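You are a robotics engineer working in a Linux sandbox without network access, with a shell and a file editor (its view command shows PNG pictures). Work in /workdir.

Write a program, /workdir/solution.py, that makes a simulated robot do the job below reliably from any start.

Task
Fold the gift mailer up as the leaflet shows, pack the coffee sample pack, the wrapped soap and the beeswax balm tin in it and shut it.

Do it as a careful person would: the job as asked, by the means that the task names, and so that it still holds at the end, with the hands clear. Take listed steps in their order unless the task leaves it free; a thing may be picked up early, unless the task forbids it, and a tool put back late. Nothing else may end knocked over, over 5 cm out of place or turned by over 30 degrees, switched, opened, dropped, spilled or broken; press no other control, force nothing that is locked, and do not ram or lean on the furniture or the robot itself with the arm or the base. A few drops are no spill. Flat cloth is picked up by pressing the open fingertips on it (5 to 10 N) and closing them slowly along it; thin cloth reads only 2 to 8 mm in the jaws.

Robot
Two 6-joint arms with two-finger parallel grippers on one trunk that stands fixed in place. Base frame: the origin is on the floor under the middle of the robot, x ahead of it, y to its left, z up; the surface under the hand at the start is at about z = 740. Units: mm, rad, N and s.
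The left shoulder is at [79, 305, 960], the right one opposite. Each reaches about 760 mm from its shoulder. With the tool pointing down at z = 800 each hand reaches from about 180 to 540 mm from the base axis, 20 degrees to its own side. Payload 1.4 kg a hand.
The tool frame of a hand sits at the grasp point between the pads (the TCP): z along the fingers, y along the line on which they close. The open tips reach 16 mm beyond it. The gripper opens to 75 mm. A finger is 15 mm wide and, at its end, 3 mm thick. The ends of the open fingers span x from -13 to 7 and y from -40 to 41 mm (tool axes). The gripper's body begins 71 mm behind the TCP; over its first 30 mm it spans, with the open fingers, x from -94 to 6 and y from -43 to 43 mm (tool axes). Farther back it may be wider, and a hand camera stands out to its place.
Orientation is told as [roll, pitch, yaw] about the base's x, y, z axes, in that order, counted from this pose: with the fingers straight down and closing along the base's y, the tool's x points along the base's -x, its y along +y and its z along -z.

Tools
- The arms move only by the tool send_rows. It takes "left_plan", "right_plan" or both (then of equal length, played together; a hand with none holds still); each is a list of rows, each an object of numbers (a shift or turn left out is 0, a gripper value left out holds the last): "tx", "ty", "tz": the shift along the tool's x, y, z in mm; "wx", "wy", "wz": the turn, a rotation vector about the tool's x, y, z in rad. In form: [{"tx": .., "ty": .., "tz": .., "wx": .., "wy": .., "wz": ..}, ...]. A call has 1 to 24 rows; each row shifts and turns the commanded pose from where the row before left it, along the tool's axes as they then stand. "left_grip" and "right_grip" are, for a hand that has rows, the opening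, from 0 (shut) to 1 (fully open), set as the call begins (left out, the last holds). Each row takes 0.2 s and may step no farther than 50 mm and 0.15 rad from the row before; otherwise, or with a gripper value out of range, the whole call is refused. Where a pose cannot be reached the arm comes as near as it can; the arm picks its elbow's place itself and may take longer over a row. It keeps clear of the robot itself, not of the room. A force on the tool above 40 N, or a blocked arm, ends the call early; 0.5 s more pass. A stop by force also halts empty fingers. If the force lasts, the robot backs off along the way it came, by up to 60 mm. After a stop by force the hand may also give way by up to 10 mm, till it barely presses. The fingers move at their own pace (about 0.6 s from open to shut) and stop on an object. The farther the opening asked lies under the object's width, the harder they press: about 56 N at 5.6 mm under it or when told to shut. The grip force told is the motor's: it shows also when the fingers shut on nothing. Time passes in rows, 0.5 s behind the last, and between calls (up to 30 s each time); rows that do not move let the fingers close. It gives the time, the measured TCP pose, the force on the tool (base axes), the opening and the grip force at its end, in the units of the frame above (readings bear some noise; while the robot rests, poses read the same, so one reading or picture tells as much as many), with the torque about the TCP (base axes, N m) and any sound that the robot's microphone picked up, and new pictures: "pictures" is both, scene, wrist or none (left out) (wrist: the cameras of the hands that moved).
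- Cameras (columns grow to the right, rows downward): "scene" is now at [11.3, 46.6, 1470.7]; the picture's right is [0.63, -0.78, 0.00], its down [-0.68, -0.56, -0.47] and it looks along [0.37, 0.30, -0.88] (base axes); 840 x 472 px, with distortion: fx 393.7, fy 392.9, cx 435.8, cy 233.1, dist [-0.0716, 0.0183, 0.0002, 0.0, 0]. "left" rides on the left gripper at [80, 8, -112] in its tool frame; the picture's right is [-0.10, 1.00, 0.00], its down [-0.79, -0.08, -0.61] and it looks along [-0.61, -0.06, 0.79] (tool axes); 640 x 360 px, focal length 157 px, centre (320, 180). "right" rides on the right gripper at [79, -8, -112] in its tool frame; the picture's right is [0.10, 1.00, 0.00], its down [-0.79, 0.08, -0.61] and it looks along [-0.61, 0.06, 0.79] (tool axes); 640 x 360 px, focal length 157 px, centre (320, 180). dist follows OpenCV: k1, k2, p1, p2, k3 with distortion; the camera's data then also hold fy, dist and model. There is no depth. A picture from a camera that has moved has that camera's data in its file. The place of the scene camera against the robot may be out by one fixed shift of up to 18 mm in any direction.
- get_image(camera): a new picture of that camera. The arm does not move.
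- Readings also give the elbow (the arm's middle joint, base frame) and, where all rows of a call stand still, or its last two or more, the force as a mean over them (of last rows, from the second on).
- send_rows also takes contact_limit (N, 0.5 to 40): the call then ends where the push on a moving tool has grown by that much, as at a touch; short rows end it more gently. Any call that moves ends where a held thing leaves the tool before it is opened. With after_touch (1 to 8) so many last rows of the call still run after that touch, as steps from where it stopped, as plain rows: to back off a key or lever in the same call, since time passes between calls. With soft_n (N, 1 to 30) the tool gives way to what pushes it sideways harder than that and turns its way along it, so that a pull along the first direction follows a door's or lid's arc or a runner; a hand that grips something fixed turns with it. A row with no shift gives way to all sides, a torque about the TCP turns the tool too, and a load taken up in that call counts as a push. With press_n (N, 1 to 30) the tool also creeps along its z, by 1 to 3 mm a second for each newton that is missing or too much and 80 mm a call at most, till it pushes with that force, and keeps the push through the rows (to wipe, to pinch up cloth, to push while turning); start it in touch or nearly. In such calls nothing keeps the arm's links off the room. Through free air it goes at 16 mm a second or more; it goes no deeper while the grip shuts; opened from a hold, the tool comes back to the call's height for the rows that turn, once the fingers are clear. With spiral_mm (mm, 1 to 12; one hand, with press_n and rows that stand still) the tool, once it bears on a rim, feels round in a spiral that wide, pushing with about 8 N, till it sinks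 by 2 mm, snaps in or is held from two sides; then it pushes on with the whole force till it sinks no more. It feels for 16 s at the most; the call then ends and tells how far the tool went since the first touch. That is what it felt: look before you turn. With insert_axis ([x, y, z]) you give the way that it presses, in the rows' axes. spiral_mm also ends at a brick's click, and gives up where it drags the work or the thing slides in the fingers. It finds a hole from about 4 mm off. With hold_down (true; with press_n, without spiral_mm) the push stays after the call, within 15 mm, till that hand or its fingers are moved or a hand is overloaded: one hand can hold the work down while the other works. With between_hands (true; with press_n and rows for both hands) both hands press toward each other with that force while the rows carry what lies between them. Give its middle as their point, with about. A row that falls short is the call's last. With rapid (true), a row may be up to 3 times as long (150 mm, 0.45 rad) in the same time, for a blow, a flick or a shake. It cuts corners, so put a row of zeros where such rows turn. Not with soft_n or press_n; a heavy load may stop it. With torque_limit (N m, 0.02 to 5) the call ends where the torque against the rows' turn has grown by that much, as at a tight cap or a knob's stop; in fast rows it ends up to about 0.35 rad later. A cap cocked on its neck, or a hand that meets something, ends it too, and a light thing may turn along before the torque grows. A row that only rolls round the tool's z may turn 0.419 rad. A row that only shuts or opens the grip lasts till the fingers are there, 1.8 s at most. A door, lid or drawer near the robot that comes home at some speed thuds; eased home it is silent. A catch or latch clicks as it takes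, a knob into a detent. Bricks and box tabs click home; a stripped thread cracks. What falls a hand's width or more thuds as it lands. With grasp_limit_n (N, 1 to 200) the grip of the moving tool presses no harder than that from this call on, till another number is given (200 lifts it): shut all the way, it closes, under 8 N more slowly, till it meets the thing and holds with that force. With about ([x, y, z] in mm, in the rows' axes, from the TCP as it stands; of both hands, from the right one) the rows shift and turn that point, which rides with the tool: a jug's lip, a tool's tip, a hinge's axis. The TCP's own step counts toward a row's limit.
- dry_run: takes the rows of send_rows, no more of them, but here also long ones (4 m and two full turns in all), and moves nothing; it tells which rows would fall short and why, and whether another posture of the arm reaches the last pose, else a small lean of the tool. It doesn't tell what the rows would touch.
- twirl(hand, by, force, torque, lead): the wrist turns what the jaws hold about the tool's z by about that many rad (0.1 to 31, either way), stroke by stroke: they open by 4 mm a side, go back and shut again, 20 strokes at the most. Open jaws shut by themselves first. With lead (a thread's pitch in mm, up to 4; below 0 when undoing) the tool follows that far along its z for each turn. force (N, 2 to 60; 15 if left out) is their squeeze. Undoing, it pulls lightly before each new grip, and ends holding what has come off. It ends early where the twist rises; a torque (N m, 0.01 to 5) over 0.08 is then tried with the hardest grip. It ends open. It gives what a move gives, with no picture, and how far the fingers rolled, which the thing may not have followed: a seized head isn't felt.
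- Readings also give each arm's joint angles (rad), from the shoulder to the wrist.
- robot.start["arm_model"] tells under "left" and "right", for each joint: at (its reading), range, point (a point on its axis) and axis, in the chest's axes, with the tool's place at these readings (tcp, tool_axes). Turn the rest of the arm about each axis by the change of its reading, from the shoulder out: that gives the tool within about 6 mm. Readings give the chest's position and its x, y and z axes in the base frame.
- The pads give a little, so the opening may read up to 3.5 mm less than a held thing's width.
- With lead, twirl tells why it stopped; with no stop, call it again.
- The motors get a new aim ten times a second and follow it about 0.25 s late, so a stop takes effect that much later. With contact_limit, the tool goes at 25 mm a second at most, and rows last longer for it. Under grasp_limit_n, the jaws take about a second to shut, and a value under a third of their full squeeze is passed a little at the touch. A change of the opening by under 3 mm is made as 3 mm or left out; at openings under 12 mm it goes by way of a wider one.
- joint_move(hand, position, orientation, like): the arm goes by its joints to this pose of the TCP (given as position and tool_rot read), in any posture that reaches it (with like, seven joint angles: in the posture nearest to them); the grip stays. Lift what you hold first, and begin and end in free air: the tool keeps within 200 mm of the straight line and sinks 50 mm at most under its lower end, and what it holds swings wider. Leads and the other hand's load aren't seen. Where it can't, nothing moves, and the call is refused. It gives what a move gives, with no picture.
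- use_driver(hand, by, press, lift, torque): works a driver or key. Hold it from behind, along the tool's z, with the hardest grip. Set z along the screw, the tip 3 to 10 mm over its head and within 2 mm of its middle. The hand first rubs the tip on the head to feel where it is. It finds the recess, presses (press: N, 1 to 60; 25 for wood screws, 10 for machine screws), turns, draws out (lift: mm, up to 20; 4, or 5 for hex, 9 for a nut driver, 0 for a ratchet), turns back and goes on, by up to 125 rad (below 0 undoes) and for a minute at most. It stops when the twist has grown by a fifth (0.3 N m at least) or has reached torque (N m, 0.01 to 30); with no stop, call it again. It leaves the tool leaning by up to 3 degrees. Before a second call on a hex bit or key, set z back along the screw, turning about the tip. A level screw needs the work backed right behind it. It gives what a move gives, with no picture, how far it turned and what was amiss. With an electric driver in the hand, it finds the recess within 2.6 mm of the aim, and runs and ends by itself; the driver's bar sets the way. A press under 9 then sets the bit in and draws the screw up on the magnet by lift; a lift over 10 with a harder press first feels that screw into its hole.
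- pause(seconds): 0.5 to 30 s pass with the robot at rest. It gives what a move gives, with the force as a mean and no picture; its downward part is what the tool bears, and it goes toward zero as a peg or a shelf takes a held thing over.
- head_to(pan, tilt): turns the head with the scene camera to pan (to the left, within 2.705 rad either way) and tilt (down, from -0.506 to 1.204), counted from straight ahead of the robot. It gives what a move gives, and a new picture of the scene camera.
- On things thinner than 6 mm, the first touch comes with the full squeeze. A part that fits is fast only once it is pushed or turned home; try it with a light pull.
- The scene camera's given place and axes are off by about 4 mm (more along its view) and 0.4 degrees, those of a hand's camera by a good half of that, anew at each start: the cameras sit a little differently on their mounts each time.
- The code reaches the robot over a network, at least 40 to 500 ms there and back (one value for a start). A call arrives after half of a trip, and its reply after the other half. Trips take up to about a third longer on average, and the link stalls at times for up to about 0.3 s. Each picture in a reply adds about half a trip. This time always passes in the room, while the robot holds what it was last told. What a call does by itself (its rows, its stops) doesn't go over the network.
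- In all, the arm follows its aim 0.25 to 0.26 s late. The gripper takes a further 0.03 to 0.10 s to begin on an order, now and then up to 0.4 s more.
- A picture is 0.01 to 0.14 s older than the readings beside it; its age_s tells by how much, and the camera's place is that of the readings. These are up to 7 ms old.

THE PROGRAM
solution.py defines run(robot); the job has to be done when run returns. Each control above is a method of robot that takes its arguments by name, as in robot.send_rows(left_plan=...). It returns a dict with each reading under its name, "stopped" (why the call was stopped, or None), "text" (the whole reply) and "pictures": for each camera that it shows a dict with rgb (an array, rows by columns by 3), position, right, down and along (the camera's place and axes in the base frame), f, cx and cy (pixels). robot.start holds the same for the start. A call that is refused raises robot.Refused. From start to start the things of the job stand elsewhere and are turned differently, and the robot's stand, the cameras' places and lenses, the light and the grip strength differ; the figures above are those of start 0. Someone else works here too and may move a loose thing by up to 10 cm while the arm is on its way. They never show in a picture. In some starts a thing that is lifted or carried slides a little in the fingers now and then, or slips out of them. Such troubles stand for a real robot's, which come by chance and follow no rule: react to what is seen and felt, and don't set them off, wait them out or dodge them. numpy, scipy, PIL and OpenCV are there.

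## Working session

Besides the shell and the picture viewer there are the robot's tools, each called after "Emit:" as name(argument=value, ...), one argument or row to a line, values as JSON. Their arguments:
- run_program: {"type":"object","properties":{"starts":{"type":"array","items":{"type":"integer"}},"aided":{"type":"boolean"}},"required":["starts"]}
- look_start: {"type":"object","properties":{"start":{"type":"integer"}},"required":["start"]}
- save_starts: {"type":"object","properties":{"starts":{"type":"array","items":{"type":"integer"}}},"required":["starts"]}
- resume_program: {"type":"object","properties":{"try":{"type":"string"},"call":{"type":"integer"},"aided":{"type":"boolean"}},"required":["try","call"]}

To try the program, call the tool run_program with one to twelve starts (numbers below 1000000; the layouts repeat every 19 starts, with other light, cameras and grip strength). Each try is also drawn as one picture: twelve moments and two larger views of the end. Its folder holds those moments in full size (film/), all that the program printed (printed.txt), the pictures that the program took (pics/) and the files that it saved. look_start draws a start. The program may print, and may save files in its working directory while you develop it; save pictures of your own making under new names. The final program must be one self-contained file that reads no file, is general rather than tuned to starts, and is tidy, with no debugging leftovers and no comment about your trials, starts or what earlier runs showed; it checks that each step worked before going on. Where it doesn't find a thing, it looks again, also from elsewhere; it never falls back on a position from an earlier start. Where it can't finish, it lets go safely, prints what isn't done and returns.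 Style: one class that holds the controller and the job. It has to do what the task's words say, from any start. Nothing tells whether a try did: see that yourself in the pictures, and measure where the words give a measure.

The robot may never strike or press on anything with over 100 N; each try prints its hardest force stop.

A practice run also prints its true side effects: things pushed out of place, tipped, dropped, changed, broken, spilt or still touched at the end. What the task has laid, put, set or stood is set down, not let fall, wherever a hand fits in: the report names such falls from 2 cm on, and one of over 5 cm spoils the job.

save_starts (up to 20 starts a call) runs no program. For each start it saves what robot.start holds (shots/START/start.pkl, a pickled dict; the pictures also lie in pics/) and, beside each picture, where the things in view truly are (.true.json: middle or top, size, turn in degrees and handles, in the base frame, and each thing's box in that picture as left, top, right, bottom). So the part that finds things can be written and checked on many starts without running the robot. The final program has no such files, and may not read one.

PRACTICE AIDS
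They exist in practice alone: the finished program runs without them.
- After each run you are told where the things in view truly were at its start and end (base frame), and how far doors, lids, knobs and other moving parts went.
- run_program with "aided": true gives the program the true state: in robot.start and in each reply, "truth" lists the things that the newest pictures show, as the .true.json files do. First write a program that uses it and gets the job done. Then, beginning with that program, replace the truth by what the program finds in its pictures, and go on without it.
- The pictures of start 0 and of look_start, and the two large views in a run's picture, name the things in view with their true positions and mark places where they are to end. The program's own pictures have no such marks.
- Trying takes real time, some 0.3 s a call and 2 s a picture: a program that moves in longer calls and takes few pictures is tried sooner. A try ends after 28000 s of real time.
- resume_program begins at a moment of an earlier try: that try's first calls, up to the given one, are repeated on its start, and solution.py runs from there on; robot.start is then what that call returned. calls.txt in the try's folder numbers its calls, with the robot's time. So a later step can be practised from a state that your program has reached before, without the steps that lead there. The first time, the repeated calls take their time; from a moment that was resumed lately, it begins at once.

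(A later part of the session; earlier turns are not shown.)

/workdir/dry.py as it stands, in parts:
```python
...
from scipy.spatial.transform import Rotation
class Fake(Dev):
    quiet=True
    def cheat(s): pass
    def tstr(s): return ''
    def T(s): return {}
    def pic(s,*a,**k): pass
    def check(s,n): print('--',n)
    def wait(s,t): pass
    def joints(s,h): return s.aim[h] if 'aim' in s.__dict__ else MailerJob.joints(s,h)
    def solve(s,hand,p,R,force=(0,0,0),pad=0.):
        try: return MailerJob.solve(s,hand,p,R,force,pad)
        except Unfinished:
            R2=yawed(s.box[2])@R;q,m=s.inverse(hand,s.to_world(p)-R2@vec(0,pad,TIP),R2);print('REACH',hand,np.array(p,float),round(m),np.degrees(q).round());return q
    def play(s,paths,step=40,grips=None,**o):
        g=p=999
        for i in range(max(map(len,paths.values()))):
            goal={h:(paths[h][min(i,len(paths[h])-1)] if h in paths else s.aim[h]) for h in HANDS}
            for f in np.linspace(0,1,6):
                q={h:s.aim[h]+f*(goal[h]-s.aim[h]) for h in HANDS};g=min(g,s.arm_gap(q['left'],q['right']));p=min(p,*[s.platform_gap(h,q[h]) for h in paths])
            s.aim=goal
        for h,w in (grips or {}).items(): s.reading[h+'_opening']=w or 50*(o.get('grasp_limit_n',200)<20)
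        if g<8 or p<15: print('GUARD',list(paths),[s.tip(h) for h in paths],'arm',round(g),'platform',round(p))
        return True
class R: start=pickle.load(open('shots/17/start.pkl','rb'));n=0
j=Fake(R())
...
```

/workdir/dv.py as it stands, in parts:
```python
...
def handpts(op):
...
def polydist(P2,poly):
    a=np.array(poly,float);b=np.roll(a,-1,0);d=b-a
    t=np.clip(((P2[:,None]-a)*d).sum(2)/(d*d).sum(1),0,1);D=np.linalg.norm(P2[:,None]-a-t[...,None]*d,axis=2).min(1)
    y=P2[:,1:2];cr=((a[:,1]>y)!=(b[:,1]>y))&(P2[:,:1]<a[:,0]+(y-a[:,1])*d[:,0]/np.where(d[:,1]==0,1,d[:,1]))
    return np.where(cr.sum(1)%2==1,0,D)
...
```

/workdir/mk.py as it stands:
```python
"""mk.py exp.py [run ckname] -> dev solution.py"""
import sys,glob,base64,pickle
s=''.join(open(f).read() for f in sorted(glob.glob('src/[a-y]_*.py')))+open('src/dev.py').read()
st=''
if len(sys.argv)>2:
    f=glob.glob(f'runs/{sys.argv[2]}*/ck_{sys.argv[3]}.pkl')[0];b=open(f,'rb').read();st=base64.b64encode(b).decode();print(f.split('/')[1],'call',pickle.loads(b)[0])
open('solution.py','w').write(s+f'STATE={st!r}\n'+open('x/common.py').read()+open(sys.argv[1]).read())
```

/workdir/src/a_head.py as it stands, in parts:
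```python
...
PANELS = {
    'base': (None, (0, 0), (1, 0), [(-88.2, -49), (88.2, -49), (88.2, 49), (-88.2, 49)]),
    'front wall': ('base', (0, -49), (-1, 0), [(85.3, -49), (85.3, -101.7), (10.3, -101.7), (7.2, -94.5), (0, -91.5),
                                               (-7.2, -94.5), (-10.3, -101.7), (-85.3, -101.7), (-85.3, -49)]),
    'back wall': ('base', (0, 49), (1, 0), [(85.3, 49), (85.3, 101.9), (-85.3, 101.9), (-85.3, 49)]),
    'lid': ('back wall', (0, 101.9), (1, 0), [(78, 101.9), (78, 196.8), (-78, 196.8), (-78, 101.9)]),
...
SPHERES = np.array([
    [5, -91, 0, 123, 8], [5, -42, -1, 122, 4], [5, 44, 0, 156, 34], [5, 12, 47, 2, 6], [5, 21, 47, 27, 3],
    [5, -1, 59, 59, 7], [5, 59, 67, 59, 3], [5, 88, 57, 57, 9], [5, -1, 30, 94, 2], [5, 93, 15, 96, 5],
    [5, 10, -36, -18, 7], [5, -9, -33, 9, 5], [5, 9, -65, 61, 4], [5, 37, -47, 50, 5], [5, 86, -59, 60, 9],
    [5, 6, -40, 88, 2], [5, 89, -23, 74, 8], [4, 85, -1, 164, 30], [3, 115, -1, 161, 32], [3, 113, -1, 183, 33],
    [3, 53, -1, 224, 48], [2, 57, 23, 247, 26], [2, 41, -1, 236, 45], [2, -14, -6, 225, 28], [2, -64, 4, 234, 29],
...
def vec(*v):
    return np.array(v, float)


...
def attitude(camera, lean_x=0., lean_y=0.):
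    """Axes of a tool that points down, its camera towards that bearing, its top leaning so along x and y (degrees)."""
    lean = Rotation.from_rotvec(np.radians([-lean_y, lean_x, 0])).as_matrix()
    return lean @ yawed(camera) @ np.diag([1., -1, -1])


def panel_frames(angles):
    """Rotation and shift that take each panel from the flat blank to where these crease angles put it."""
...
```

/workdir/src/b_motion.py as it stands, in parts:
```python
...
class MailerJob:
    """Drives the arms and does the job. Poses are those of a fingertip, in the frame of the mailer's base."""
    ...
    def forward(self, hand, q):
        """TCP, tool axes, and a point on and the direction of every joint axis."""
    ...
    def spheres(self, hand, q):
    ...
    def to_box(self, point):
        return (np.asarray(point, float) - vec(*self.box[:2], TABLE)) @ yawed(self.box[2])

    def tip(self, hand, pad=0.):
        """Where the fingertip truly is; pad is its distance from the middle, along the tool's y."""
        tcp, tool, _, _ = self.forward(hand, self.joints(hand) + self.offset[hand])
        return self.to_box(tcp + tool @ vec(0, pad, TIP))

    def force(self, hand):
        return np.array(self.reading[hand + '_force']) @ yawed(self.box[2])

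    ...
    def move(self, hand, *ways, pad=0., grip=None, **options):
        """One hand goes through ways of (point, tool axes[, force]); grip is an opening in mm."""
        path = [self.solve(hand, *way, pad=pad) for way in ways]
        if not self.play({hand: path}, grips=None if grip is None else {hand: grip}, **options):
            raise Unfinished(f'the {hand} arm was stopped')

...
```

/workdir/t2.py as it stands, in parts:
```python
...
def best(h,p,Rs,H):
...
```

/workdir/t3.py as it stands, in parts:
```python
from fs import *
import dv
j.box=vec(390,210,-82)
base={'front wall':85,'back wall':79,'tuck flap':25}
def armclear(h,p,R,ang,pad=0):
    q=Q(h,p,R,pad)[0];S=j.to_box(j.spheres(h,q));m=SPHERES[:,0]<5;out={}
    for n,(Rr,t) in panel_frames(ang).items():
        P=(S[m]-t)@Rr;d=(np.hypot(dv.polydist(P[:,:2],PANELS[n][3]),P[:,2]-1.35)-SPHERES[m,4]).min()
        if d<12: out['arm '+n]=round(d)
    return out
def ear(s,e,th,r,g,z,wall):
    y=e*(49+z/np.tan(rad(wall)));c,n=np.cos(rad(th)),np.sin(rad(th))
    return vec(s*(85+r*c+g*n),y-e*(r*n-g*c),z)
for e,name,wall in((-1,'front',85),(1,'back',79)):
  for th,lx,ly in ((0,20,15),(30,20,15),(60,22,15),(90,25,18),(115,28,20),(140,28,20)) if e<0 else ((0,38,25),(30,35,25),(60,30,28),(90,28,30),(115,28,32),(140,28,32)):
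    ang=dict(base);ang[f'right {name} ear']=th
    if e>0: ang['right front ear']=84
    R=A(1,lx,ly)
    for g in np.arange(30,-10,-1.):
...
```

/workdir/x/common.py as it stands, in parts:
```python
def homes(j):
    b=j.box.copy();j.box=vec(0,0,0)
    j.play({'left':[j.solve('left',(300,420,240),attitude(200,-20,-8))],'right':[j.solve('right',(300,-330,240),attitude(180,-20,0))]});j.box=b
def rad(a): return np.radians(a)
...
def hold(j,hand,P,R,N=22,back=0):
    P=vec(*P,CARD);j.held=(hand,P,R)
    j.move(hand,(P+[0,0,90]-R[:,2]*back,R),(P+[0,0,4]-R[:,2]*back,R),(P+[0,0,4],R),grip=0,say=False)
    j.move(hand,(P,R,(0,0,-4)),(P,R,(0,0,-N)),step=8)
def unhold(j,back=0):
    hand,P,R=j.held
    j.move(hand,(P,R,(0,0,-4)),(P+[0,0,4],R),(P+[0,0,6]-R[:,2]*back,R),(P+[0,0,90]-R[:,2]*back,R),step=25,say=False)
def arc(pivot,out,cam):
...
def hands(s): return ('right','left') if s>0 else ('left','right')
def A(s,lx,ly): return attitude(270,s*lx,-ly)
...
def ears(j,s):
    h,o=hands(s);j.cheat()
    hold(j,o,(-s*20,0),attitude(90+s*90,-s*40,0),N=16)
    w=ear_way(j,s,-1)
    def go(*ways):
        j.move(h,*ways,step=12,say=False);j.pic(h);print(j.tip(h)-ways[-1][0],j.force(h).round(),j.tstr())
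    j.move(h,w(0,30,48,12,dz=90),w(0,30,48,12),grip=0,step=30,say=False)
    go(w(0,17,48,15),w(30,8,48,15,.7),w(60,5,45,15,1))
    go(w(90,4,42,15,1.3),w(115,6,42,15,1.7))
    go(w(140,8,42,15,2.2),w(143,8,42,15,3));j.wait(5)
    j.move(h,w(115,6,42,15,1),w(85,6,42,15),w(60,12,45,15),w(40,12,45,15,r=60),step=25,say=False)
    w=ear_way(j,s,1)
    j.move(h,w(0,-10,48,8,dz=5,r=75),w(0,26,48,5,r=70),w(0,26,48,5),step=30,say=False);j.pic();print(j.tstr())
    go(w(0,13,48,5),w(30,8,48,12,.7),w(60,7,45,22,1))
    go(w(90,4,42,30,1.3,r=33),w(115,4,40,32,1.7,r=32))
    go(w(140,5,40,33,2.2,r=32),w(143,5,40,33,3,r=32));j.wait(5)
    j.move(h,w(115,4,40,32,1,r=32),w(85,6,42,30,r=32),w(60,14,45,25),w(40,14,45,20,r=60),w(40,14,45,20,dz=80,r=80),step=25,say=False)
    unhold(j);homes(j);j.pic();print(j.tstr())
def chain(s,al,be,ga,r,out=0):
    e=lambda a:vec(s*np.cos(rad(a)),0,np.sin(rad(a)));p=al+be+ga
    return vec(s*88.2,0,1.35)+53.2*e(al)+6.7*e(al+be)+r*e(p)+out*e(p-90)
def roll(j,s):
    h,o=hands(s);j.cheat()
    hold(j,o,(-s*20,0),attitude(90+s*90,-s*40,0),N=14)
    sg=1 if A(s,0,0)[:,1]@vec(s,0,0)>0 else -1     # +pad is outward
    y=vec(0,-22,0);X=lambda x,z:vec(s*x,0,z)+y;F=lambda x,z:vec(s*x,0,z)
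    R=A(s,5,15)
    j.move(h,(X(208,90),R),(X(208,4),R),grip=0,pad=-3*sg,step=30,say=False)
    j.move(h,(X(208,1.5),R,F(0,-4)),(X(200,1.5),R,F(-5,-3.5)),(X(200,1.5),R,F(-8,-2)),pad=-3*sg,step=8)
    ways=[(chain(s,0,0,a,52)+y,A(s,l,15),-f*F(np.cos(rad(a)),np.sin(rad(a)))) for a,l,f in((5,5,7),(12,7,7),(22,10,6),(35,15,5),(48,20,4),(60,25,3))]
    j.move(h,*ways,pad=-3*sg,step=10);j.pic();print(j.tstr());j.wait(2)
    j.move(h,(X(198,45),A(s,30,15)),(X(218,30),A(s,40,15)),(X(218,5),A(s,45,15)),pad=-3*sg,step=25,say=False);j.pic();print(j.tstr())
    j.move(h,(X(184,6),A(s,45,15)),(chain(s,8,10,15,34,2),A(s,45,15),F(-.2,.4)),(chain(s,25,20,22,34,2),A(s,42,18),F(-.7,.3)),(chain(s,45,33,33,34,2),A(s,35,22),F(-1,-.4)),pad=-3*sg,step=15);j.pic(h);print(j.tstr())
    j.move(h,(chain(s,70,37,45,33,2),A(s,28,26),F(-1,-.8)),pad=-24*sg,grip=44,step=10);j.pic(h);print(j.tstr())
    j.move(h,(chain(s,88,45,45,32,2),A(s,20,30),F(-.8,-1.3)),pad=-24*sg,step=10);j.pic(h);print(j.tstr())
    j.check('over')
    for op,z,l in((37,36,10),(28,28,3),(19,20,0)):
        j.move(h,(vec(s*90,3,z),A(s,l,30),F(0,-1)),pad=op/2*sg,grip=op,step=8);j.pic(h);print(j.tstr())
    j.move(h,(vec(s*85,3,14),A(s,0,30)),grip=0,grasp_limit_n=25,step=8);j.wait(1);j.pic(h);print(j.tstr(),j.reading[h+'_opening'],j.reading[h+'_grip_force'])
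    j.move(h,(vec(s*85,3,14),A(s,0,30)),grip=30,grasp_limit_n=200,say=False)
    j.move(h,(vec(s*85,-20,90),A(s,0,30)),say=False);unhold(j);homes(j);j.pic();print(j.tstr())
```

Emit:
resume_program(
  try="037_start17",
  call=88,
  aided=true,
)

```text
start 17: the program ran to its end; ended at 309 s after 53 calls; force stops 0; side effects: none; picture: runs/040_start17/film.png
truly, at the start (base frame, mm): gift mailer middle [367.0, 133.0, 741.0], turned -81.0 degrees; coffee sample pack middle [437.0, -128.0, 756.0], turned -81.0 degrees; gift mailer inside top [371.0, 134.0, 743.0], turned -81.0 degrees; wrapped soap middle [351.0, -141.0, 756.0], turned -81.0 degrees; beeswax balm tin middle [279.0, -152.0, 756.0], turned -81.0 degrees; goods board middle [363.0, -139.0, 744.0], turned -81.0 degrees; gift mailer front wall middle [293.0, 122.0, 741.0], turned to 0.0 degrees (shut 90.0, open 0.0); gift mailer right inner wall middle [393.0, -39.0, 741.0], turned to 0.0 degrees (shut 90.0, open 0.0); gift mailer right front ear middle [310.0, 17.0, 741.0], turned to -0.0 degrees (shut 90.0, open 0.0); gift mailer right wall top middle [389.0, -10.0, 741.0], turned to -0.0 degrees (shut 90.0, open 0.0); gift mailer left front ear middle [278.0, 227.0, 741.0], turned to -0.0 degrees (shut 90.0, open 0.0); gift mailer right outer wall middle [384.0, 19.0, 741.0], turned to -0.0 degrees (shut 90.0, open 0.0); gift mailer left outer wall middle [349.0, 247.0, 741.0], turned to -0.0 degrees (shut 90.0, open 0.0); gift mailer left wall top middle [345.0, 276.0, 741.0], turned to -0.0 degrees (shut 90.0, open 0.0); gift mailer back wall middle [442.0, 144.0, 741.0], turned to -0.0 degrees (shut 90.0, open 0.0); gift mailer right back ear middle [456.0, 39.0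, 741.0], turned to 0.0 degrees (shut 90.0, open 0.0)
truly, at the end (base frame, mm): gift mailer middle [391.0, 208.0, 741.0], turned -82.0 degrees; coffee sample pack middle [437.0, -128.0, 756.0], turned -81.0 degrees; gift mailer inside top [395.0, 209.0, 743.0], turned -82.0 degrees; wrapped soap middle [351.0, -141.0, 756.0], turned -81.0 degrees; beeswax balm tin middle [279.0, -152.0, 756.0], turned -81.0 degrees; gift mailer left front ear middle [324.0, 306.0, 766.0], turned to -1.0 degrees (shut 90.0, open 0.0); gift mailer left lid wing middle [471.0, 315.0, 832.0], turned to 0.1 degrees (shut 90.0, open 0.0); gift mailer left inner wall middle [368.0, 380.0, 742.0], turned to -0.0 degrees (shut 90.0, open 0.0); gift mailer left wall top middle [372.0, 352.0, 742.0], turned to -0.0 degrees (shut 90.0, open 0.0); gift mailer left outer wall middle [376.0, 322.0, 742.0], turned to 0.1 degrees (shut 90.0, open 0.0); gift mailer left back ear middle [437.0, 321.0, 764.0], turned to -1.2 degrees (shut 90.0, open 0.0); gift mailer tuck flap middle [504.0, 223.0, 897.0], turned to 26.3 degrees (shut 90.0, open 0.0); gift mailer front wall middle [338.0, 201.0, 767.0], turned to 79.6 degrees (shut 90.0, open 0.0); gift mailer lid middle [483.0, 220.0, 832.0], turned to -0.6 degrees (shut 90.0, open 0.0); goods board middle [363.0, -139.0, 744.0], turned -81.0 degrees; yellow t-shirt middle [537.0, -385.0, 773.0], its own corners (two of the hem, then the upper outer ends) [[540.0, -451.0, 741.0], [542.0, -395.0, 741.0], [635.0, -357.0, 741.0], [459.0, -443.0, 746.0]], the middle of its top edge [543.0, -303.0, 742.0], 20% lying open
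truly, parts that move: gift mailer front wall turns from 90 (shut) to 0 (open) degrees: 0 at the start, 0 to 92 on the way, 79.6 at the end; gift mailer right inner wall turns from 90 (shut) to 0 (open) degrees: 0 at the start, 0 to 6.9 on the way, 0.1 at the end; gift mailer right front ear turns from 90 (shut) to 0 (open) degrees: -0 at the start, -1 to 166.8 on the way, 88.9 at the end; gift mailer right wall top turns from 90 (shut) to 0 (open) degrees: -0 at the start, -0.1 to 7.6 on the way, -0.1 at the end; gift mailer left front ear turns from 90 (shut) to 0 (open) degrees: -0 at the start, -1 to -0 on the way, -1 at the end; gift mailer right outer wall turns from 90 (shut) to 0 (open) degrees: -0 at the start, -0 to 8.3 on the way, 0 at the end; gift mailer left outer wall turns from 90 (shut) to 0 (open) degrees: -0 at the start, -0 to 0.1 on the way, 0.1 at the end; gift mailer left wall top turns from 90 (shut) to 0 (open) degrees: -0 at the start, -0 to -0 on the way, -0 at the end
90 l to [-20.    0.    2.7] at [-22.8   1.9   5.3] F [-1. -1. 19.] op 0 gap 512 box 391,208,-82 fw=85 bw=77
[-1.6 -0.8  2.7] [ 3. -3.  1.] box 391,208,-82 fw=91 bw=77 rfe=62
[-2.8 -3.2  3.1] [ 0. -1.  2.] box 391,208,-82 fw=86 bw=77 rfe=125
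[ -7.4 -12.5   3. ] [1. 1. 1.] box 391,208,-82 fw=80 bw=77 rfe=166
box 391,208,-82 fw=80 bw=77
[-0.   3.6 -1.3] [-2.  6. -4.] box 391,208,-82 fw=80 bw=78 rfe=98 rbe=56
[-0.3  1.4  0.6] [ 2. -1. -0.] box 391,208,-82 fw=80 bw=76 rfe=98 rbe=117
[-5.1 13.6 19. ] [ 2. -3.  0.] box 391,208,-82 fw=80 bw=64 rfe=98 rbe=151
box 391,208,-82 fw=80 tf=26
checkpoint earsR 112 box 391,208,-82 fw=80 tf=26
114 l to [-20.    0.    2.7] at [-23.2   0.5   5.3] F [ 0.  2. 18.] op 0 gap 507 box 391,208,-82 fw=80 bw=64 rfe=98 rbe=88
116 r to [200.  -22.    1.5] at [194.5 -28.6  -0.4] F [6. 1. 3.] op 0 gap 112 box 391,208,-82 fw=80 bw=64 rfe=98
117 r to [174.1 -22.   46.4] at [191.5 -28.7  29.2] F [ 4.  1. -0.] op 0 gap 144 box 391,208,-82 fw=80 bw=64 rfe=98 row=8 rwt=8 riw=7
box 391,208,-82 fw=80 bw=64 rfe=98 row=8 rwt=8 riw=7
box 391,208,-82 fw=80 bw=64 rfe=98
122 r to [116.9   0.   78. ] at [113.3  -3.1  75.4] F [ 1. -2. -0.] op 0 gap 98 box 391,208,-82 fw=80 bw=64 rfe=98 rbe=88
box 391,208,-82 fw=80 bw=64 rfe=98 rbe=88
124 r to [76.2  0.  75. ] at [72.  -2.1 75.6] F [ 4. -5.  0.] op 44 gap 70 box 391,208,-82 fw=80 bw=64 rfe=98 rbe=88
box 391,208,-82 fw=80 bw=64 rfe=98 rbe=88
126 r to [53.6  0.  62.5] at [52.6 -3.6 59.2] F [ 5. -5.  1.] op 44 gap 48 box 391,208,-82 fw=80 bw=64 rfe=98 rbe=88
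box 391,208,-82 fw=80 bw=64 rfe=98 rbe=88
checkpoint over 127 box 391,208,-82 fw=80 bw=64 rfe=98 rbe=88
128 r to [90.  3. 36.] at [93.2  1.8 32.8] F [ 5. -5.  0.] op 37 gap 31 box 391,208,-82 fw=80 bw=64 rfe=98 rbe=88
box 391,208,-82 fw=80 bw=64 rfe=98 rbe=88
130 r to [90.  3. 28.] at [93.4  0.7 24.2] F [ 4. -3.  0.] op 28 gap 25 box 391,208,-82 fw=80 bw=64 rfe=98 rbe=88
box 391,208,-82 fw=80 bw=64 rfe=98 rbe=88
132 r to [90.  3. 20.] at [92.5  2.6 16.6] F [ 3. -2. -0.] op 19 gap 28 box 391,208,-82 fw=80 bw=64 rfe=98 rbe=88
box 391,208,-82 fw=80 bw=64 rfe=98 rbe=88
134 r to [85.  3. 14.] at [85.3  2.3  9.3] F [ 6. -5.  0.] op 2 gap 31 box 391,208,-82 fw=80 bw=64 rfe=89 rbe=88
box 391,208,-82 fw=80 bw=64 rfe=89 rbe=88 2.2 31.7
box 391,208,-82 fw=80 tf=26
checkpoint rollR 141 box 391,208,-82 fw=80 tf=26
```

```bash
cd /workdir
python - <<'E'
s=open('x/common.py').read()
s=s.replace("go(w(90,4,42,15,1.3),w(115,6,42,15,1.7))\n    go(w(140,8,42,15,2.2),w(143,8,42,15,3))","go(w(90,4,42,15,1.1),w(115,6,42,15,1.2),w(137,8,42,15,1.3))")
s=s.replace("go(w(0,17,48,15),w(30,8,48,15,.7),w(60,5,45,15,1))","j.move(h,w(0,17,48,15),w(30,8,48,15,.7),w(60,5,45,15,1),step=12,say=False)")
s=s.replace("go(w(90,4,42,30,1.3,r=33),w(115,4,40,32,1.7,r=32))\n    go(w(140,5,40,33,2.2,r=32),w(143,5,40,33,3,r=32))","go(w(90,4,42,30,1.1,r=33),w(115,4,40,34,1.3,r=32),w(140,5,40,36,1.5,r=32))")
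s=s.replace("go(w(0,13,48,5),w(30,8,48,12,.7),w(60,7,45,22,1))","j.move(h,w(0,13,48,5),w(30,8,48,12,.7),w(60,7,45,22,1),step=12,say=False)")
s=s.replace("step=30,say=False);j.pic();print(j.tstr())\n    j.move(h,w(0,13","step=30,say=False)\n    j.move(h,w(0,13")
a=s.index('def roll')
s=s[:a]+'''def chain_way(s,al,be,ga,r,k=.0022):
    M=lambda a:k*min(a,14+.4*(a-14))*1000
    P=chain(s,al,be,ga,r,2);a=(P-chain(s,0,0,0,-59.9))*(s,0,1);b=(P-chain(s,al,be,ga,0))*(s,0,1)
    f=np.linalg.solve([[-a[2],a[0]],[-b[2],b[0]]],[M(al),M(ga)]) if be+ga>20 else (0,.3)
    return P,vec(s*f[0],0,f[1])
def lift_flap(j,s):
    h,o=hands(s);j.cheat()
    hold(j,o,(-s*20,0),attitude(90+s*90,-s*40,0),N=16)
    sg=1 if A(s,0,0)[:,1]@vec(s,0,0)>0 else -1     # +pad is outward
    y=vec(0,-22,0);X=lambda x,z:vec(s*x,0,z)+y;F=lambda x,z:vec(s*x,0,z)
    R=A(s,5,15)
    j.move(h,(X(210,90),R),(X(210,4),R),grip=0,pad=-3*sg,step=30,say=False)
    j.move(h,(X(210,1.5),R,F(0,-4)),(X(200,1.5),R,F(-5,-3.5)),(X(200,1.5),R,F(-8,-2)),pad=-3*sg,step=8)
    def way(a,l,t,n): c,z=np.cos(rad(a)),np.sin(rad(a));return chain(s,0,0,a,53)+y,A(s,l,15),F(-t*c-n*z,-t*z+n*c)
    j.move(h,way(5,5,8,.3),way(12,7,8,.7),way(22,10,8,1),way(35,15,7,1.3),way(48,20,6,1.6),way(62,25,5,1.8),pad=-3*sg,step=10);j.pic();print(j.tstr());j.wait(2)
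    j.move(h,(X(190,45),A(s,30,15)),(X(218,30),A(s,40,15)),(X(218,5),A(s,45,15)),pad=-3*sg,step=25,say=False);j.pic();print(j.tstr())
def roll(j,s):
    h,o=hands(s);sg=1 if A(s,0,0)[:,1]@vec(s,0,0)>0 else -1
    y=vec(0,-22,0);X=lambda x,z:vec(s*x,0,z)+y;F=lambda x,z:vec(s*x,0,z)
    def W(al,be,ga,r,lx,ly): P,f=chain_way(s,al,be,ga,r);return P,A(s,lx,ly),f
    def go(*w,**k): j.move(h,*w,say=False,**k);j.pic(h);print(j.tip(h,k.get('pad',0))-w[-1][0],j.force(h).round(),j.reading[h+'_opening'],j.tstr())
    go((X(182,6),A(s,45,15)),W(12,14,22,34,45,15),W(28,24,26,34,42,18),W(48,35,33,34,35,22),pad=-3*sg,step=15)
    go(W(70,42,39,33,28,26),pad=-24*sg,grip=44,step=10)
    go(W(88,48,44,32,20,30),pad=-24*sg,step=10)
    j.check('over')
    for op,z,l in((37,36,10),(28,28,3),(19,20,0)):
        go((vec(s*90,3,z),A(s,l,30),F(-1,-1.5)),pad=op/2*sg,grip=op,step=8)
    j.move(h,(vec(s*85,3,14),A(s,0,30)),grip=0,grasp_limit_n=25,step=8);j.wait(1);j.pic(h);print(j.tstr(),j.reading[h+'_opening'],j.reading[h+'_grip_force'])
    j.move(h,(vec(s*85,3,14),A(s,0,30)),grip=30,grasp_limit_n=200,say=False)
    j.move(h,(vec(s*85,-20,90),A(s,0,30)),say=False);unhold(j);homes(j);j.pic();print(j.tstr())
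'''
open('x/common.py','w').write(s)
E
cat > x/c.py <<'E'
def main(j):
    ears(j,1);j.check('earsR');ears(j,-1);j.check('ears');lift_flap(j,1);j.check('lifted');roll(j,1);j.check('rollR')
E
python mk.py x/c.py 037 B && python dry.py
```

```text
037_start17 call 88
-- earsR
GUARD ['left'] [array([-119. ,  -80.5,   11. ])] arm 118 platform 8
GUARD ['left'] [array([-104.2,  -21.8,   12.8])] arm 108 platform 8
-- ears
-- lifted
-- over
-- rollR
```

```bash
cd /workdir && sed -i 's/w(0,30,48,12,dz=90),w(0,30,48,12)/w(0,30,48,7,dz=90),w(0,30,48,7)/; s/w(0,17,48,15),w(30,8,48,15,.7)/w(0,19,48,9),w(30,9,48,12,.7)/' x/common.py && python mk.py x/c.py 037 B && python dry.py
```

```text
037_start17 call 88
-- earsR
-- ears
-- lifted
-- over
-- rollR
```

Emit:
resume_program(
  try="037_start17",
  call=88,
  aided=true,
)

```text
start 17: the program ran to its end; ended at 351 s after 63 calls; force stops 0; side effects: none; picture: runs/041_start17/film.png
truly, at the start (base frame, mm): gift mailer middle [367.0, 133.0, 741.0], turned -81.0 degrees; coffee sample pack middle [437.0, -128.0, 756.0], turned -81.0 degrees; gift mailer inside top [371.0, 134.0, 743.0], turned -81.0 degrees; wrapped soap middle [351.0, -141.0, 756.0], turned -81.0 degrees; beeswax balm tin middle [279.0, -152.0, 756.0], turned -81.0 degrees; goods board middle [363.0, -139.0, 744.0], turned -81.0 degrees; gift mailer front wall middle [293.0, 122.0, 741.0], turned to 0.0 degrees (shut 90.0, open 0.0); gift mailer right inner wall middle [393.0, -39.0, 741.0], turned to 0.0 degrees (shut 90.0, open 0.0); gift mailer right front ear middle [310.0, 17.0, 741.0], turned to -0.0 degrees (shut 90.0, open 0.0); gift mailer right wall top middle [389.0, -10.0, 741.0], turned to -0.0 degrees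 (shut 90.0, open 0.0); gift mailer left front ear middle [278.0, 227.0, 741.0], turned to -0.0 degrees (shut 90.0, open 0.0); gift mailer right outer wall middle [384.0, 19.0, 741.0], turned to -0.0 degrees (shut 90.0, open 0.0); gift mailer left outer wall middle [349.0, 247.0, 741.0], turned to -0.0 degrees (shut 90.0, open 0.0); gift mailer left wall top middle [345.0, 276.0, 741.0], turned to -0.0 degrees (shut 90.0, open 0.0); gift mailer back wall middle [442.0, 144.0, 741.0], turned to -0.0 degrees (shut 90.0, open 0.0); gift mailer right back ear middle [456.0, 39.0, 741.0], turned to 0.0 degrees (shut 90.0, open 0.0)
truly, at the end (base frame, mm): gift mailer middle [391.0, 204.0, 741.0], turned -83.0 degrees; coffee sample pack middle [437.0, -128.0, 756.0], turned -81.0 degrees; gift mailer inside top [395.0, 205.0, 743.0], turned -83.0 degrees; wrapped soap middle [351.0, -141.0, 756.0], turned -81.0 degrees; beeswax balm tin middle [279.0, -152.0, 756.0], turned -81.0 degrees; gift mailer left lid wing middle [458.0, 309.0, 838.0], turned to 0.1 degrees (shut 90.0, open 0.0); gift mailer left front ear middle [348.0, 290.0, 769.0], turned to 74.3 degrees (shut 90.0, open 0.0); gift mailer left inner wall middle [369.0, 377.0, 742.0], turned to -0.0 degrees (shut 90.0, open 0.0); gift mailer left wall top middle [373.0, 348.0, 742.0], turned to 0.0 degrees (shut 90.0, open 0.0); gift mailer left back ear middle [416.0, 296.0, 772.0], turned to 82.7 degrees (shut 90.0, open 0.0); gift mailer left outer wall middle [377.0, 318.0, 742.0], turned to 0.0 degrees (shut 90.0, open 0.0); gift mailer tuck flap middle [480.0, 215.0, 905.0], turned to 27.4 degrees (shut 90.0, open 0.0); gift mailer lid middle [470.0, 214.0, 837.0], turned to -0.5 degrees (shut 90.0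, open 0.0); gift mailer front wall middle [339.0, 198.0, 767.0], turned to 81.7 degrees (shut 90.0, open 0.0); goods board middle [363.0, -139.0, 744.0], turned -81.0 degrees; gift mailer back wall middle [448.0, 211.0, 767.0], turned to 72.8 degrees (shut 90.0, open 0.0)
truly, parts that move: gift mailer front wall turns from 90 (shut) to 0 (open) degrees: 0 at the start, 0 to 92.7 on the way, 81.7 at the end; gift mailer right inner wall turns from 90 (shut) to 0 (open) degrees: 0 at the start, -0.2 to 13.1 on the way, -0.2 at the end; gift mailer right front ear turns from 90 (shut) to 0 (open) degrees: -0 at the start, -1 to 143.1 on the way, 67.3 at the end; gift mailer right wall top turns from 90 (shut) to 0 (open) degrees: -0 at the start, -0.3 to 13.5 on the way, -0.2 at the end; gift mailer left front ear turns from 90 (shut) to 0 (open) degrees: -0 at the start, -1 to 143.2 on the way, 74.3 at the end; gift mailer right outer wall turns from 90 (shut) to 0 (open) degrees: -0 at the start, -0 to 5.2 on the way, 0.2 at the end; gift mailer left outer wall turns from 90 (shut) to 0 (open) degrees: -0 at the start, -0 to 0.1 on the way, 0 at the end; gift mailer left wall top turns from 90 (shut) to 0 (open) degrees: -0 at the start, -0 to -0 on the way, 0 at the end
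90 l to [-20.    0.    2.7] at [-22.8   1.9   5.3] F [-1. -1. 19.] op 0 gap 512 box 391,208,-82 fw=85 bw=77
[-1.  -3.6  1.8] [ 2.  0. -0.] box 391,208,-82 fw=83 bw=77 rfe=143
[-2.2  3.2  8.3] [ 2. -2.  2.] box 391,208,-82 fw=82 bw=71 rfe=84 rbe=141
box 391,208,-82 fw=83 tf=26
checkpoint earsR 105 box 391,208,-82 fw=83 tf=26
107 r to [20.   0.   2.7] at [23.  -5.6  0.5] F [ 0. -1. 16.] op 0 gap 259 box 391,208,-82 fw=83 bw=71 rfe=80 rbe=82
[-0.9 -4.3 -2.4] [-1.  1.  1.] box 391,208,-82 fw=83 bw=71 lfe=143 rfe=80 rbe=82
[0.5 1.9 2.7] [-1. -2.  1.] box 391,208,-83 fw=82 bw=73 lfe=84 lbe=141 rfe=80 rbe=82
box 391,208,-83 fw=82 tf=26 lfe=74 lbe=83
checkpoint ears 122 box 391,208,-83 fw=82 tf=26 lfe=74 lbe=83
!! ['the left forearm leant on something, up to 8 N']
124 l to [-20.    0.    2.7] at [-22.2   0.9   5. ] F [ 0. -2. 19.] op 0 gap 510 box 391,204,-83 fw=82 bw=73 lfe=74 lbe=83 rfe=80 rbe=82
126 r to [200.  -22.    1.5] at [198.2 -26.5  -0.5] F [7. 1. 2.] op 0 gap 114 box 391,204,-83 fw=82 bw=73 lfe=74 lbe=83 rfe=80
127 r to [173.  -22.   48.1] at [191.6 -26.9  32.4] F [3. 3. 0.] op 0 gap 134 box 391,204,-83 fw=82 bw=73 lfe=74 lbe=83 rfe=80 row=5 rwt=14 riw=13
box 391,204,-83 fw=82 bw=73 lfe=74 lbe=83 rfe=80 row=5 rwt=14 riw=13
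box 391,204,-83 fw=82 bw=73 lfe=74 lbe=83
checkpoint lifted 131 box 391,204,-83 fw=82 bw=73 lfe=74 lbe=83
[-0.7 -5.5 -5.6] [-0.  1. -2.] 0.0 box 391,204,-83 fw=82 bw=73 lfe=74 lbe=83 rfe=80 rbe=82
[ 0.8 -3.1 -3.9] [ 2. -1.  1.] 43.9 box 391,204,-83 fw=82 bw=73 lfe=74 lbe=83 rfe=80 rbe=82
[ 4.1 -6.1 -7. ] [ 2. -1.  0.] 43.9 box 391,204,-83 fw=82 bw=73 lfe=74 lbe=83 rfe=80 rbe=82
checkpoint over 137 box 391,204,-83 fw=82 bw=73 lfe=74 lbe=83 rfe=80 rbe=82
[-4.4 -4.2 -2.5] [ 5. -4. -0.] 36.7 box 391,204,-83 fw=82 bw=73 lfe=74 lbe=83 rfe=81 rbe=82
[-4.6 -1.6 -2.7] [-2.  2.  1.] 27.7 box 391,204,-83 fw=82 bw=73 lfe=74 lbe=83 rfe=80 rbe=82
[-6.4 -1.9 -0.7] [-1.  1.  1.] 18.7 box 391,204,-83 fw=82 bw=73 lfe=74 lbe=83 rfe=75 rbe=82
144 r to [85.  3. 14.] at [83.3  2.9 13.4] F [ 4. -4.  1.] op 0 gap 30 box 391,204,-83 fw=82 bw=73 lfe=74 lbe=83 rfe=69 rbe=82
box 391,204,-83 fw=82 bw=73 lfe=74 lbe=83 rfe=69 rbe=82 0.0 8.0
box 391,204,-83 fw=82 bw=73 tf=27 lfe=74 lbe=83
checkpoint rollR 151 box 391,204,-83 fw=82 bw=73 tf=27 lfe=74 lbe=83
```

```bash
cd /workdir
python - <<'E'
s=open('x/common.py').read()
s=s.replace("attitude(90+s*90,-s*40,0),N=16","attitude(90+s*90,-s*35,0),N=16")
a=s.index('    def way(a,l,t,n)')
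s=s[:a]+'''    def way(a,t,n): c,z=np.cos(rad(a)),np.sin(rad(a));return X(88.2+110*c,1.35+110*z),A(s,5-a/5,15),F(-t*c-n*z,-t*z+n*c)
    j.move(h,way(3,7,.3),way(8,6,.7),way(16,5,.8),way(26,4.5,.8),way(36,4,.8),way(46,4,.8),pad=-3*sg,step=10);j.pic(h);print(j.tstr());j.wait(2)
    j.move(h,(X(190,60),A(s,10,15)),(X(222,35),A(s,35,15)),(X(215,8),A(s,45,15)),pad=-3*sg,step=25,say=False);j.pic(h);print(j.tstr())
def roll(j,s):
    h,o=hands(s);sg=1 if A(s,0,0)[:,1]@vec(s,0,0)>0 else -1
    y=vec(0,-22,0);X=lambda x,z:vec(s*x,0,z)+y;F=lambda x,z:vec(s*x,0,z)
    def W(al,fi,r,lx,ly,n,t=0): p=rad(al+fi);return chain(s,al,fi*.7,fi*.3,r,2),A(s,lx,ly),F(-n*np.sin(p)+t*np.cos(p),n*np.cos(p)+t*np.sin(p))
    def go(*w,**k): j.move(h,*w,say=False,**k);j.pic(h);print(j.tip(h,k.get('pad',0))-w[-1][0],j.force(h).round(),j.reading[h+'_opening'],j.tstr().split('lfe')[0],j.tstr().split('lbe')[-1])
    go((X(182,8),A(s,45,15)),W(25,12,34,45,15,.7),W(50,15,34,42,18,1),W(75,18,34,35,22,1),pad=-3*sg,step=15)
    go(W(92,25,34,32,25,1.5),pad=-3*sg,step=10)
    go(W(92,55,34,28,28,2),pad=-24*sg,grip=44,step=10)
    go(W(90,75,33,24,30,2.3),W(90,92,32,20,30,2.5,.5),pad=-24*sg,step=10)
    j.check('over')
    for op,z,l in((37,36,10),(28,28,3),(19,20,0)):
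        go((vec(s*90,3,z),A(s,l,30),F(-1,-2)),pad=op/2*sg,grip=op,step=8)
    j.move(h,(vec(s*85,3,14),A(s,0,30)),grip=0,grasp_limit_n=25,step=8);j.wait(1);j.pic(h);print(j.tstr(),j.reading[h+'_opening'],j.reading[h+'_grip_force'])
    j.move(h,(vec(s*85,3,14),A(s,0,30)),grip=30,grasp_limit_n=200,say=False)
    j.move(h,(vec(s*85,-20,90),A(s,0,30)),say=False);unhold(j);homes(j);j.pic();print(j.tstr())
'''
open('x/common.py','w').write(s)
E
cat > x/c.py <<'E'
def main(j):
    lift_flap(j,1);j.check('lifted');roll(j,1);j.check('rollR')
E
python mk.py x/c.py 041 ears && python dry.py
```

```text
041_start17 call 122
-- lifted
-- over
GUARD ['left'] [array([-20. ,   0. ,  92.7])] arm 5 platform 136
-- rollR
```

Emit:
resume_program(
  try="041_start17",
  call=122,
  aided=true,
)

```text
start 17: the program ran to its end; ended at 355 s after 31 calls; force stops 0; side effects: none; picture: runs/042_start17/film.png
truly, at the start (base frame, mm): gift mailer middle [367.0, 133.0, 741.0], turned -81.0 degrees; coffee sample pack middle [437.0, -128.0, 756.0], turned -81.0 degrees; gift mailer inside top [371.0, 134.0, 743.0], turned -81.0 degrees; wrapped soap middle [351.0, -141.0, 756.0], turned -81.0 degrees; beeswax balm tin middle [279.0, -152.0, 756.0], turned -81.0 degrees; goods board middle [363.0, -139.0, 744.0], turned -81.0 degrees; gift mailer front wall middle [293.0, 122.0, 741.0], turned to 0.0 degrees (shut 90.0, open 0.0); gift mailer right inner wall middle [393.0, -39.0, 741.0], turned to 0.0 degrees (shut 90.0, open 0.0); gift mailer right front ear middle [310.0, 17.0, 741.0], turned to -0.0 degrees (shut 90.0, open 0.0); gift mailer right wall top middle [389.0, -10.0, 741.0], turned to -0.0 degrees (shut 90.0, open 0.0); gift mailer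 left front ear middle [278.0, 227.0, 741.0], turned to -0.0 degrees (shut 90.0, open 0.0); gift mailer right outer wall middle [384.0, 19.0, 741.0], turned to -0.0 degrees (shut 90.0, open 0.0); gift mailer left outer wall middle [349.0, 247.0, 741.0], turned to -0.0 degrees (shut 90.0, open 0.0); gift mailer left wall top middle [345.0, 276.0, 741.0], turned to -0.0 degrees (shut 90.0, open 0.0); gift mailer back wall middle [442.0, 144.0, 741.0], turned to -0.0 degrees (shut 90.0, open 0.0); gift mailer right back ear middle [456.0, 39.0, 741.0], turned to 0.0 degrees (shut 90.0, open 0.0)
truly, at the end (base frame, mm): gift mailer middle [364.0, 176.0, 741.0], turned -72.0 degrees; coffee sample pack middle [437.0, -128.0, 756.0], turned -81.0 degrees; gift mailer inside top [368.0, 177.0, 743.0], turned -72.0 degrees; wrapped soap middle [351.0, -141.0, 756.0], turned -81.0 degrees; beeswax balm tin middle [279.0, -152.0, 756.0], turned -81.0 degrees; gift mailer left lid wing middle [427.0, 298.0, 829.0], turned to 0.1 degrees (shut 90.0, open 0.0); gift mailer left inner wall middle [309.0, 341.0, 743.0], turned to -0.0 degrees (shut 90.0, open 0.0); gift mailer left wall top middle [318.0, 314.0, 742.0], turned to 0.0 degrees (shut 90.0, open 0.0); gift mailer left back ear middle [377.0, 273.0, 774.0], turned to 82.7 degrees (shut 90.0, open 0.0); gift mailer left front ear middle [304.0, 252.0, 769.0], turned to 74.3 degrees (shut 90.0, open 0.0); gift mailer left outer wall middle [328.0, 285.0, 742.0], turned to 1.0 degrees (shut 90.0, open 0.0); gift mailer tuck flap middle [480.0, 215.0, 893.0], turned to 27.3 degrees (shut 90.0, open 0.0); gift mailer lid middle [457.0, 207.0, 829.0], turned to -0.1 degrees (shut 90.0, open 0.0); goods board middle [363.0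, -139.0, 744.0], turned -81.0 degrees; yellow t-shirt middle [537.0, -385.0, 773.0], its own corners (two of the hem, then the upper outer ends) [[540.0, -451.0, 741.0], [542.0, -395.0, 741.0], [635.0, -357.0, 741.0], [459.0, -443.0, 746.0]], the middle of its top edge [543.0, -303.0, 742.0], 20% lying open; gift mailer back wall middle [423.0, 196.0, 765.0], turned to 60.8 degrees (shut 90.0, open 0.0)
truly, parts that move: gift mailer front wall turns from 90 (shut) to 0 (open) degrees: 0 at the start, 0 to 92.7 on the way, 81.8 at the end; gift mailer right inner wall turns from 90 (shut) to 0 (open) degrees: 0 at the start, 0 to 0 on the way, 0 at the end; gift mailer right front ear turns from 90 (shut) to 0 (open) degrees: -0 at the start, -1 to 143.1 on the way, 80.1 at the end; gift mailer right wall top turns from 90 (shut) to 0 (open) degrees: -0 at the start, -0 to 0.1 on the way, -0 at the end; gift mailer left front ear turns from 90 (shut) to 0 (open) degrees: -0 at the start, -1 to 143.2 on the way, 74.3 at the end; gift mailer right outer wall turns from 90 (shut) to 0 (open) degrees: -0 at the start, -0 to 0.9 on the way, 0 at the end; gift mailer left outer wall turns from 90 (shut) to 0 (open) degrees: -0 at the start, -0 to 1 on the way, 1 at the end; gift mailer left wall top turns from 90 (shut) to 0 (open) degrees: -0 at the start, -0 to -0 on the way, 0 at the end
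!! ['the left forearm leant on something, up to 4 N']
124 l to [-20.    0.    2.7] at [-21.6   4.    5.1] F [ 1. -1. 15.] op 0 gap 500 box 364,176,-71 fw=82 bw=56 lfe=74 lbe=83 rfe=80 rbe=82
126 r to [200.  -22.    1.5] at [150.6 -18.5  13. ] F [ 3. -3.  1.] op 0 gap 105 box 364,176,-71 bw=56 lfe=74 lbe=83 rfe=80 rbe=82
127 r to [164.6 -22.   80.5] at [142.8 -22.3  79.7] F [-1.  1. -0.] op 0 gap 93 box 364,176,-71 bw=56 lfe=74 lbe=83 rfe=80 rbe=82
box 364,176,-71 bw=56 lfe=74 lbe=83 rfe=80 rbe=82
box 364,176,-71 bw=56 lfe=74 lbe=83 rfe=80
checkpoint lifted 131 box 364,176,-71 bw=56 lfe=74 lbe=83 rfe=80
[-3.9 -1.2  0.5] [ 0. -2. -0.] 0.0 box 364,176,-71 bw=56  =83 rfe=80 rbe=82
[-4.8 -2.   2.5] [ 2. -1.  0.] 0.0 box 364,176,-71 fw=82 bw=56  =83 rfe=80 rbe=82
[ 1.  -4.7 -3. ] [0. 1. 1.] 43.9 box 364,176,-71 fw=82 bw=56  =83 rfe=80 rbe=82
[  8.7  -8.2 -13.6] [ 5. -4.  0.] 43.9 box 364,176,-71 fw=82 bw=56  =83 rfe=80 rbe=82
checkpoint over 139 box 364,176,-71 fw=82 bw=56 lfe=74 lbe=83 rfe=80 rbe=82
[-2.8 -5.  -5.2] [ 4. -3.  0.] 36.7 box 364,176,-71 fw=82 bw=56  =83 rfe=80 rbe=82
[-4.4 -4.8 -5.2] [ 5. -3. -0.] 27.7 box 364,176,-71 fw=82 bw=56  =83 rfe=80 rbe=82
[-3.5 -4.4 -6. ] [ 3. -2.  1.] 18.7 box 364,176,-71 fw=82 bw=56  =83 rfe=80 rbe=82
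146 r to [85.  3. 14.] at [85.9  0.5  9.2] F [ 5. -5.  0.] op 0 gap 20 box 364,176,-71 fw=82 bw=56 lfe=74 lbe=83 rfe=80 rbe=82
box 364,176,-71 fw=82 bw=56 lfe=74 lbe=83 rfe=80 rbe=82 0.0 8.6
box 364,176,-72 bw=61 tf=27 lfe=74 lbe=83
checkpoint rollR 153 box 364,176,-72 bw=61 tf=27 lfe=74 lbe=83
```

```bash
cd /workdir
python - <<'E'
s=open('dry.py').read()
s=s.replace("        try: return MailerJob.solve(s,hand,p,R,force,pad)\n","        try:\n            q=MailerJob.solve(s,hand,p,R,force,pad);FREE[q.tobytes()]=MailerJob.solve(s,hand,p,R,(0,0,0),pad);return q\n")
s=s.replace("class Fake(Dev):","""import dv
FREE={};HP={}
def hit(s,h,q):
    q=q+s.offset[h];op=round(s.reading[h+'_opening'])
    if op not in HP: HP[op]=dv.handpts(op)
    P,l=HP[op];t,R,_,_=s.forward(h,q);m=SPHERES[:,0]<5
    W=s.to_box(np.r_[t+P[l>0]@R.T,s.spheres(h,q)[m]]);r=np.r_[np.zeros((l>0).sum()),SPHERES[m,4]];lab=np.r_[l[l>0],[4]*m.sum()];best=(99,'')
    if np.linalg.norm(W[0])>420: return best
    for n,(Rr,t) in panel_frames(s.angles).items():
        tall=n.endswith(('lid','wing','flap'))
        if not tall and not n.endswith(('front wall','back wall','ear')): continue
        k=(lab>=(1 if tall else 2));Q=(W[k]-t)@Rr;near=np.abs(Q[:,2])-r[k]<15
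        if not near.any(): continue
        d=np.hypot(dv.polydist(Q[near,:2],PANELS[n][3]),Q[near,2]-1.35)-r[k][near]-1.35;i=d.argmin()
        if d[i]<best[0]: best=(round(d[i]),n+':'+'tip finger body cam arm'.split()[lab[k][near][i]])
    return best
class Fake(Dev):""")
s=s.replace("        g=p=999\n","        g=p=999;c=(99,'');fr=lambda q:FREE.get(q.tobytes(),q)\n        for h,w in (grips or {}).items(): s.reading[h+'_opening']=w\n")
s=s.replace("            s.aim=goal\n","            for h in paths:\n                a,b=fr(s.aim[h]),fr(goal[h]);c=min(c,*[hit(s,h,a+f*(b-a))+(i,round(f,1)) for f in np.linspace(0,1,2+int(np.abs(b-a).max()/.05))])\n            s.aim=goal\n")
s=s.replace("        if g<8 or p<15:","        if c[0]<CLEAR: print('HIT',list(paths),[s.to_box(s.forward(h,fr(s.aim[h])+s.offset[h])[0]).round() for h in paths],c)\n        if g<8 or p<15:")
s=s.replace("class R:","import os;CLEAR=float(os.environ.get('CLEAR',1))\nclass R:")
open('dry.py','w').write(s)
s=open('x/common.py').read()
s=s.replace("attitude(90+s*90,-s*35,0),N=16","attitude(90+s*110,-s*34,-22),N=16").replace("hold(j,o,(-s*20,0)","hold(j,o,(-s*20,5)")
s=s.replace("j.move(hand,(P+[0,0,90]-R[:,2]*back,R),(P+[0,0,4]","j.move(hand,(P+[0,-30,220],R),(P+[0,0,90]-R[:,2]*back,R),(P+[0,0,4]")
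s=s.replace("(P+[0,0,90]-R[:,2]*back,R),step=25,say=False)","(P+[0,0,90]-R[:,2]*back,R),(P+[0,-30,220],R),step=25,say=False)")
s=s.replace("(vec(s*85,-20,90),A(s,0,30)),say=False);unhold(j)","(vec(s*85,-20,90),A(s,0,30)),(vec(s*200,-40,200),A(s,10,30)),say=False);unhold(j)")
open('x/common.py','w').write(s)
E
python mk.py x/c.py 041 ears && time python dry.py
```

```text
041_start17 call 122
-- lifted
-- over
-- rollR
real	0m0.880s
user	0m0.997s
sys	0m0.048s
```

```bash
cd /workdir && CLEAR=12 python dry.py && sed -i 's/attitude(90+s\*110,-s\*34,-22)/attitude(90+s*90,-s*35,0)/' solution.py && python dry.py | head -3; python mk.py x/c.py 041 ears
```

```text
HIT ['left'] [array([-29.,  -1.,  19.])] (9, 'front wall:body', 2, np.float64(1.0))
HIT ['left'] [array([-29.,  -1.,  15.])] (5, 'front wall:body', 0, np.float64(1.0))
-- lifted
-- over
HIT ['left'] [array([-29., -31., 235.])] (5, 'front wall:body', 0, np.float64(0.0))
-- rollR
HIT ['left'] [array([-29.,   5.,  20.])] (-26, 'tuck flap:arm', 2, np.float64(1.0))
HIT ['left'] [array([-29.,   5.,  16.])] (-28, 'tuck flap:arm', 0, np.float64(1.0))
-- lifted
041_start17 call 122
```

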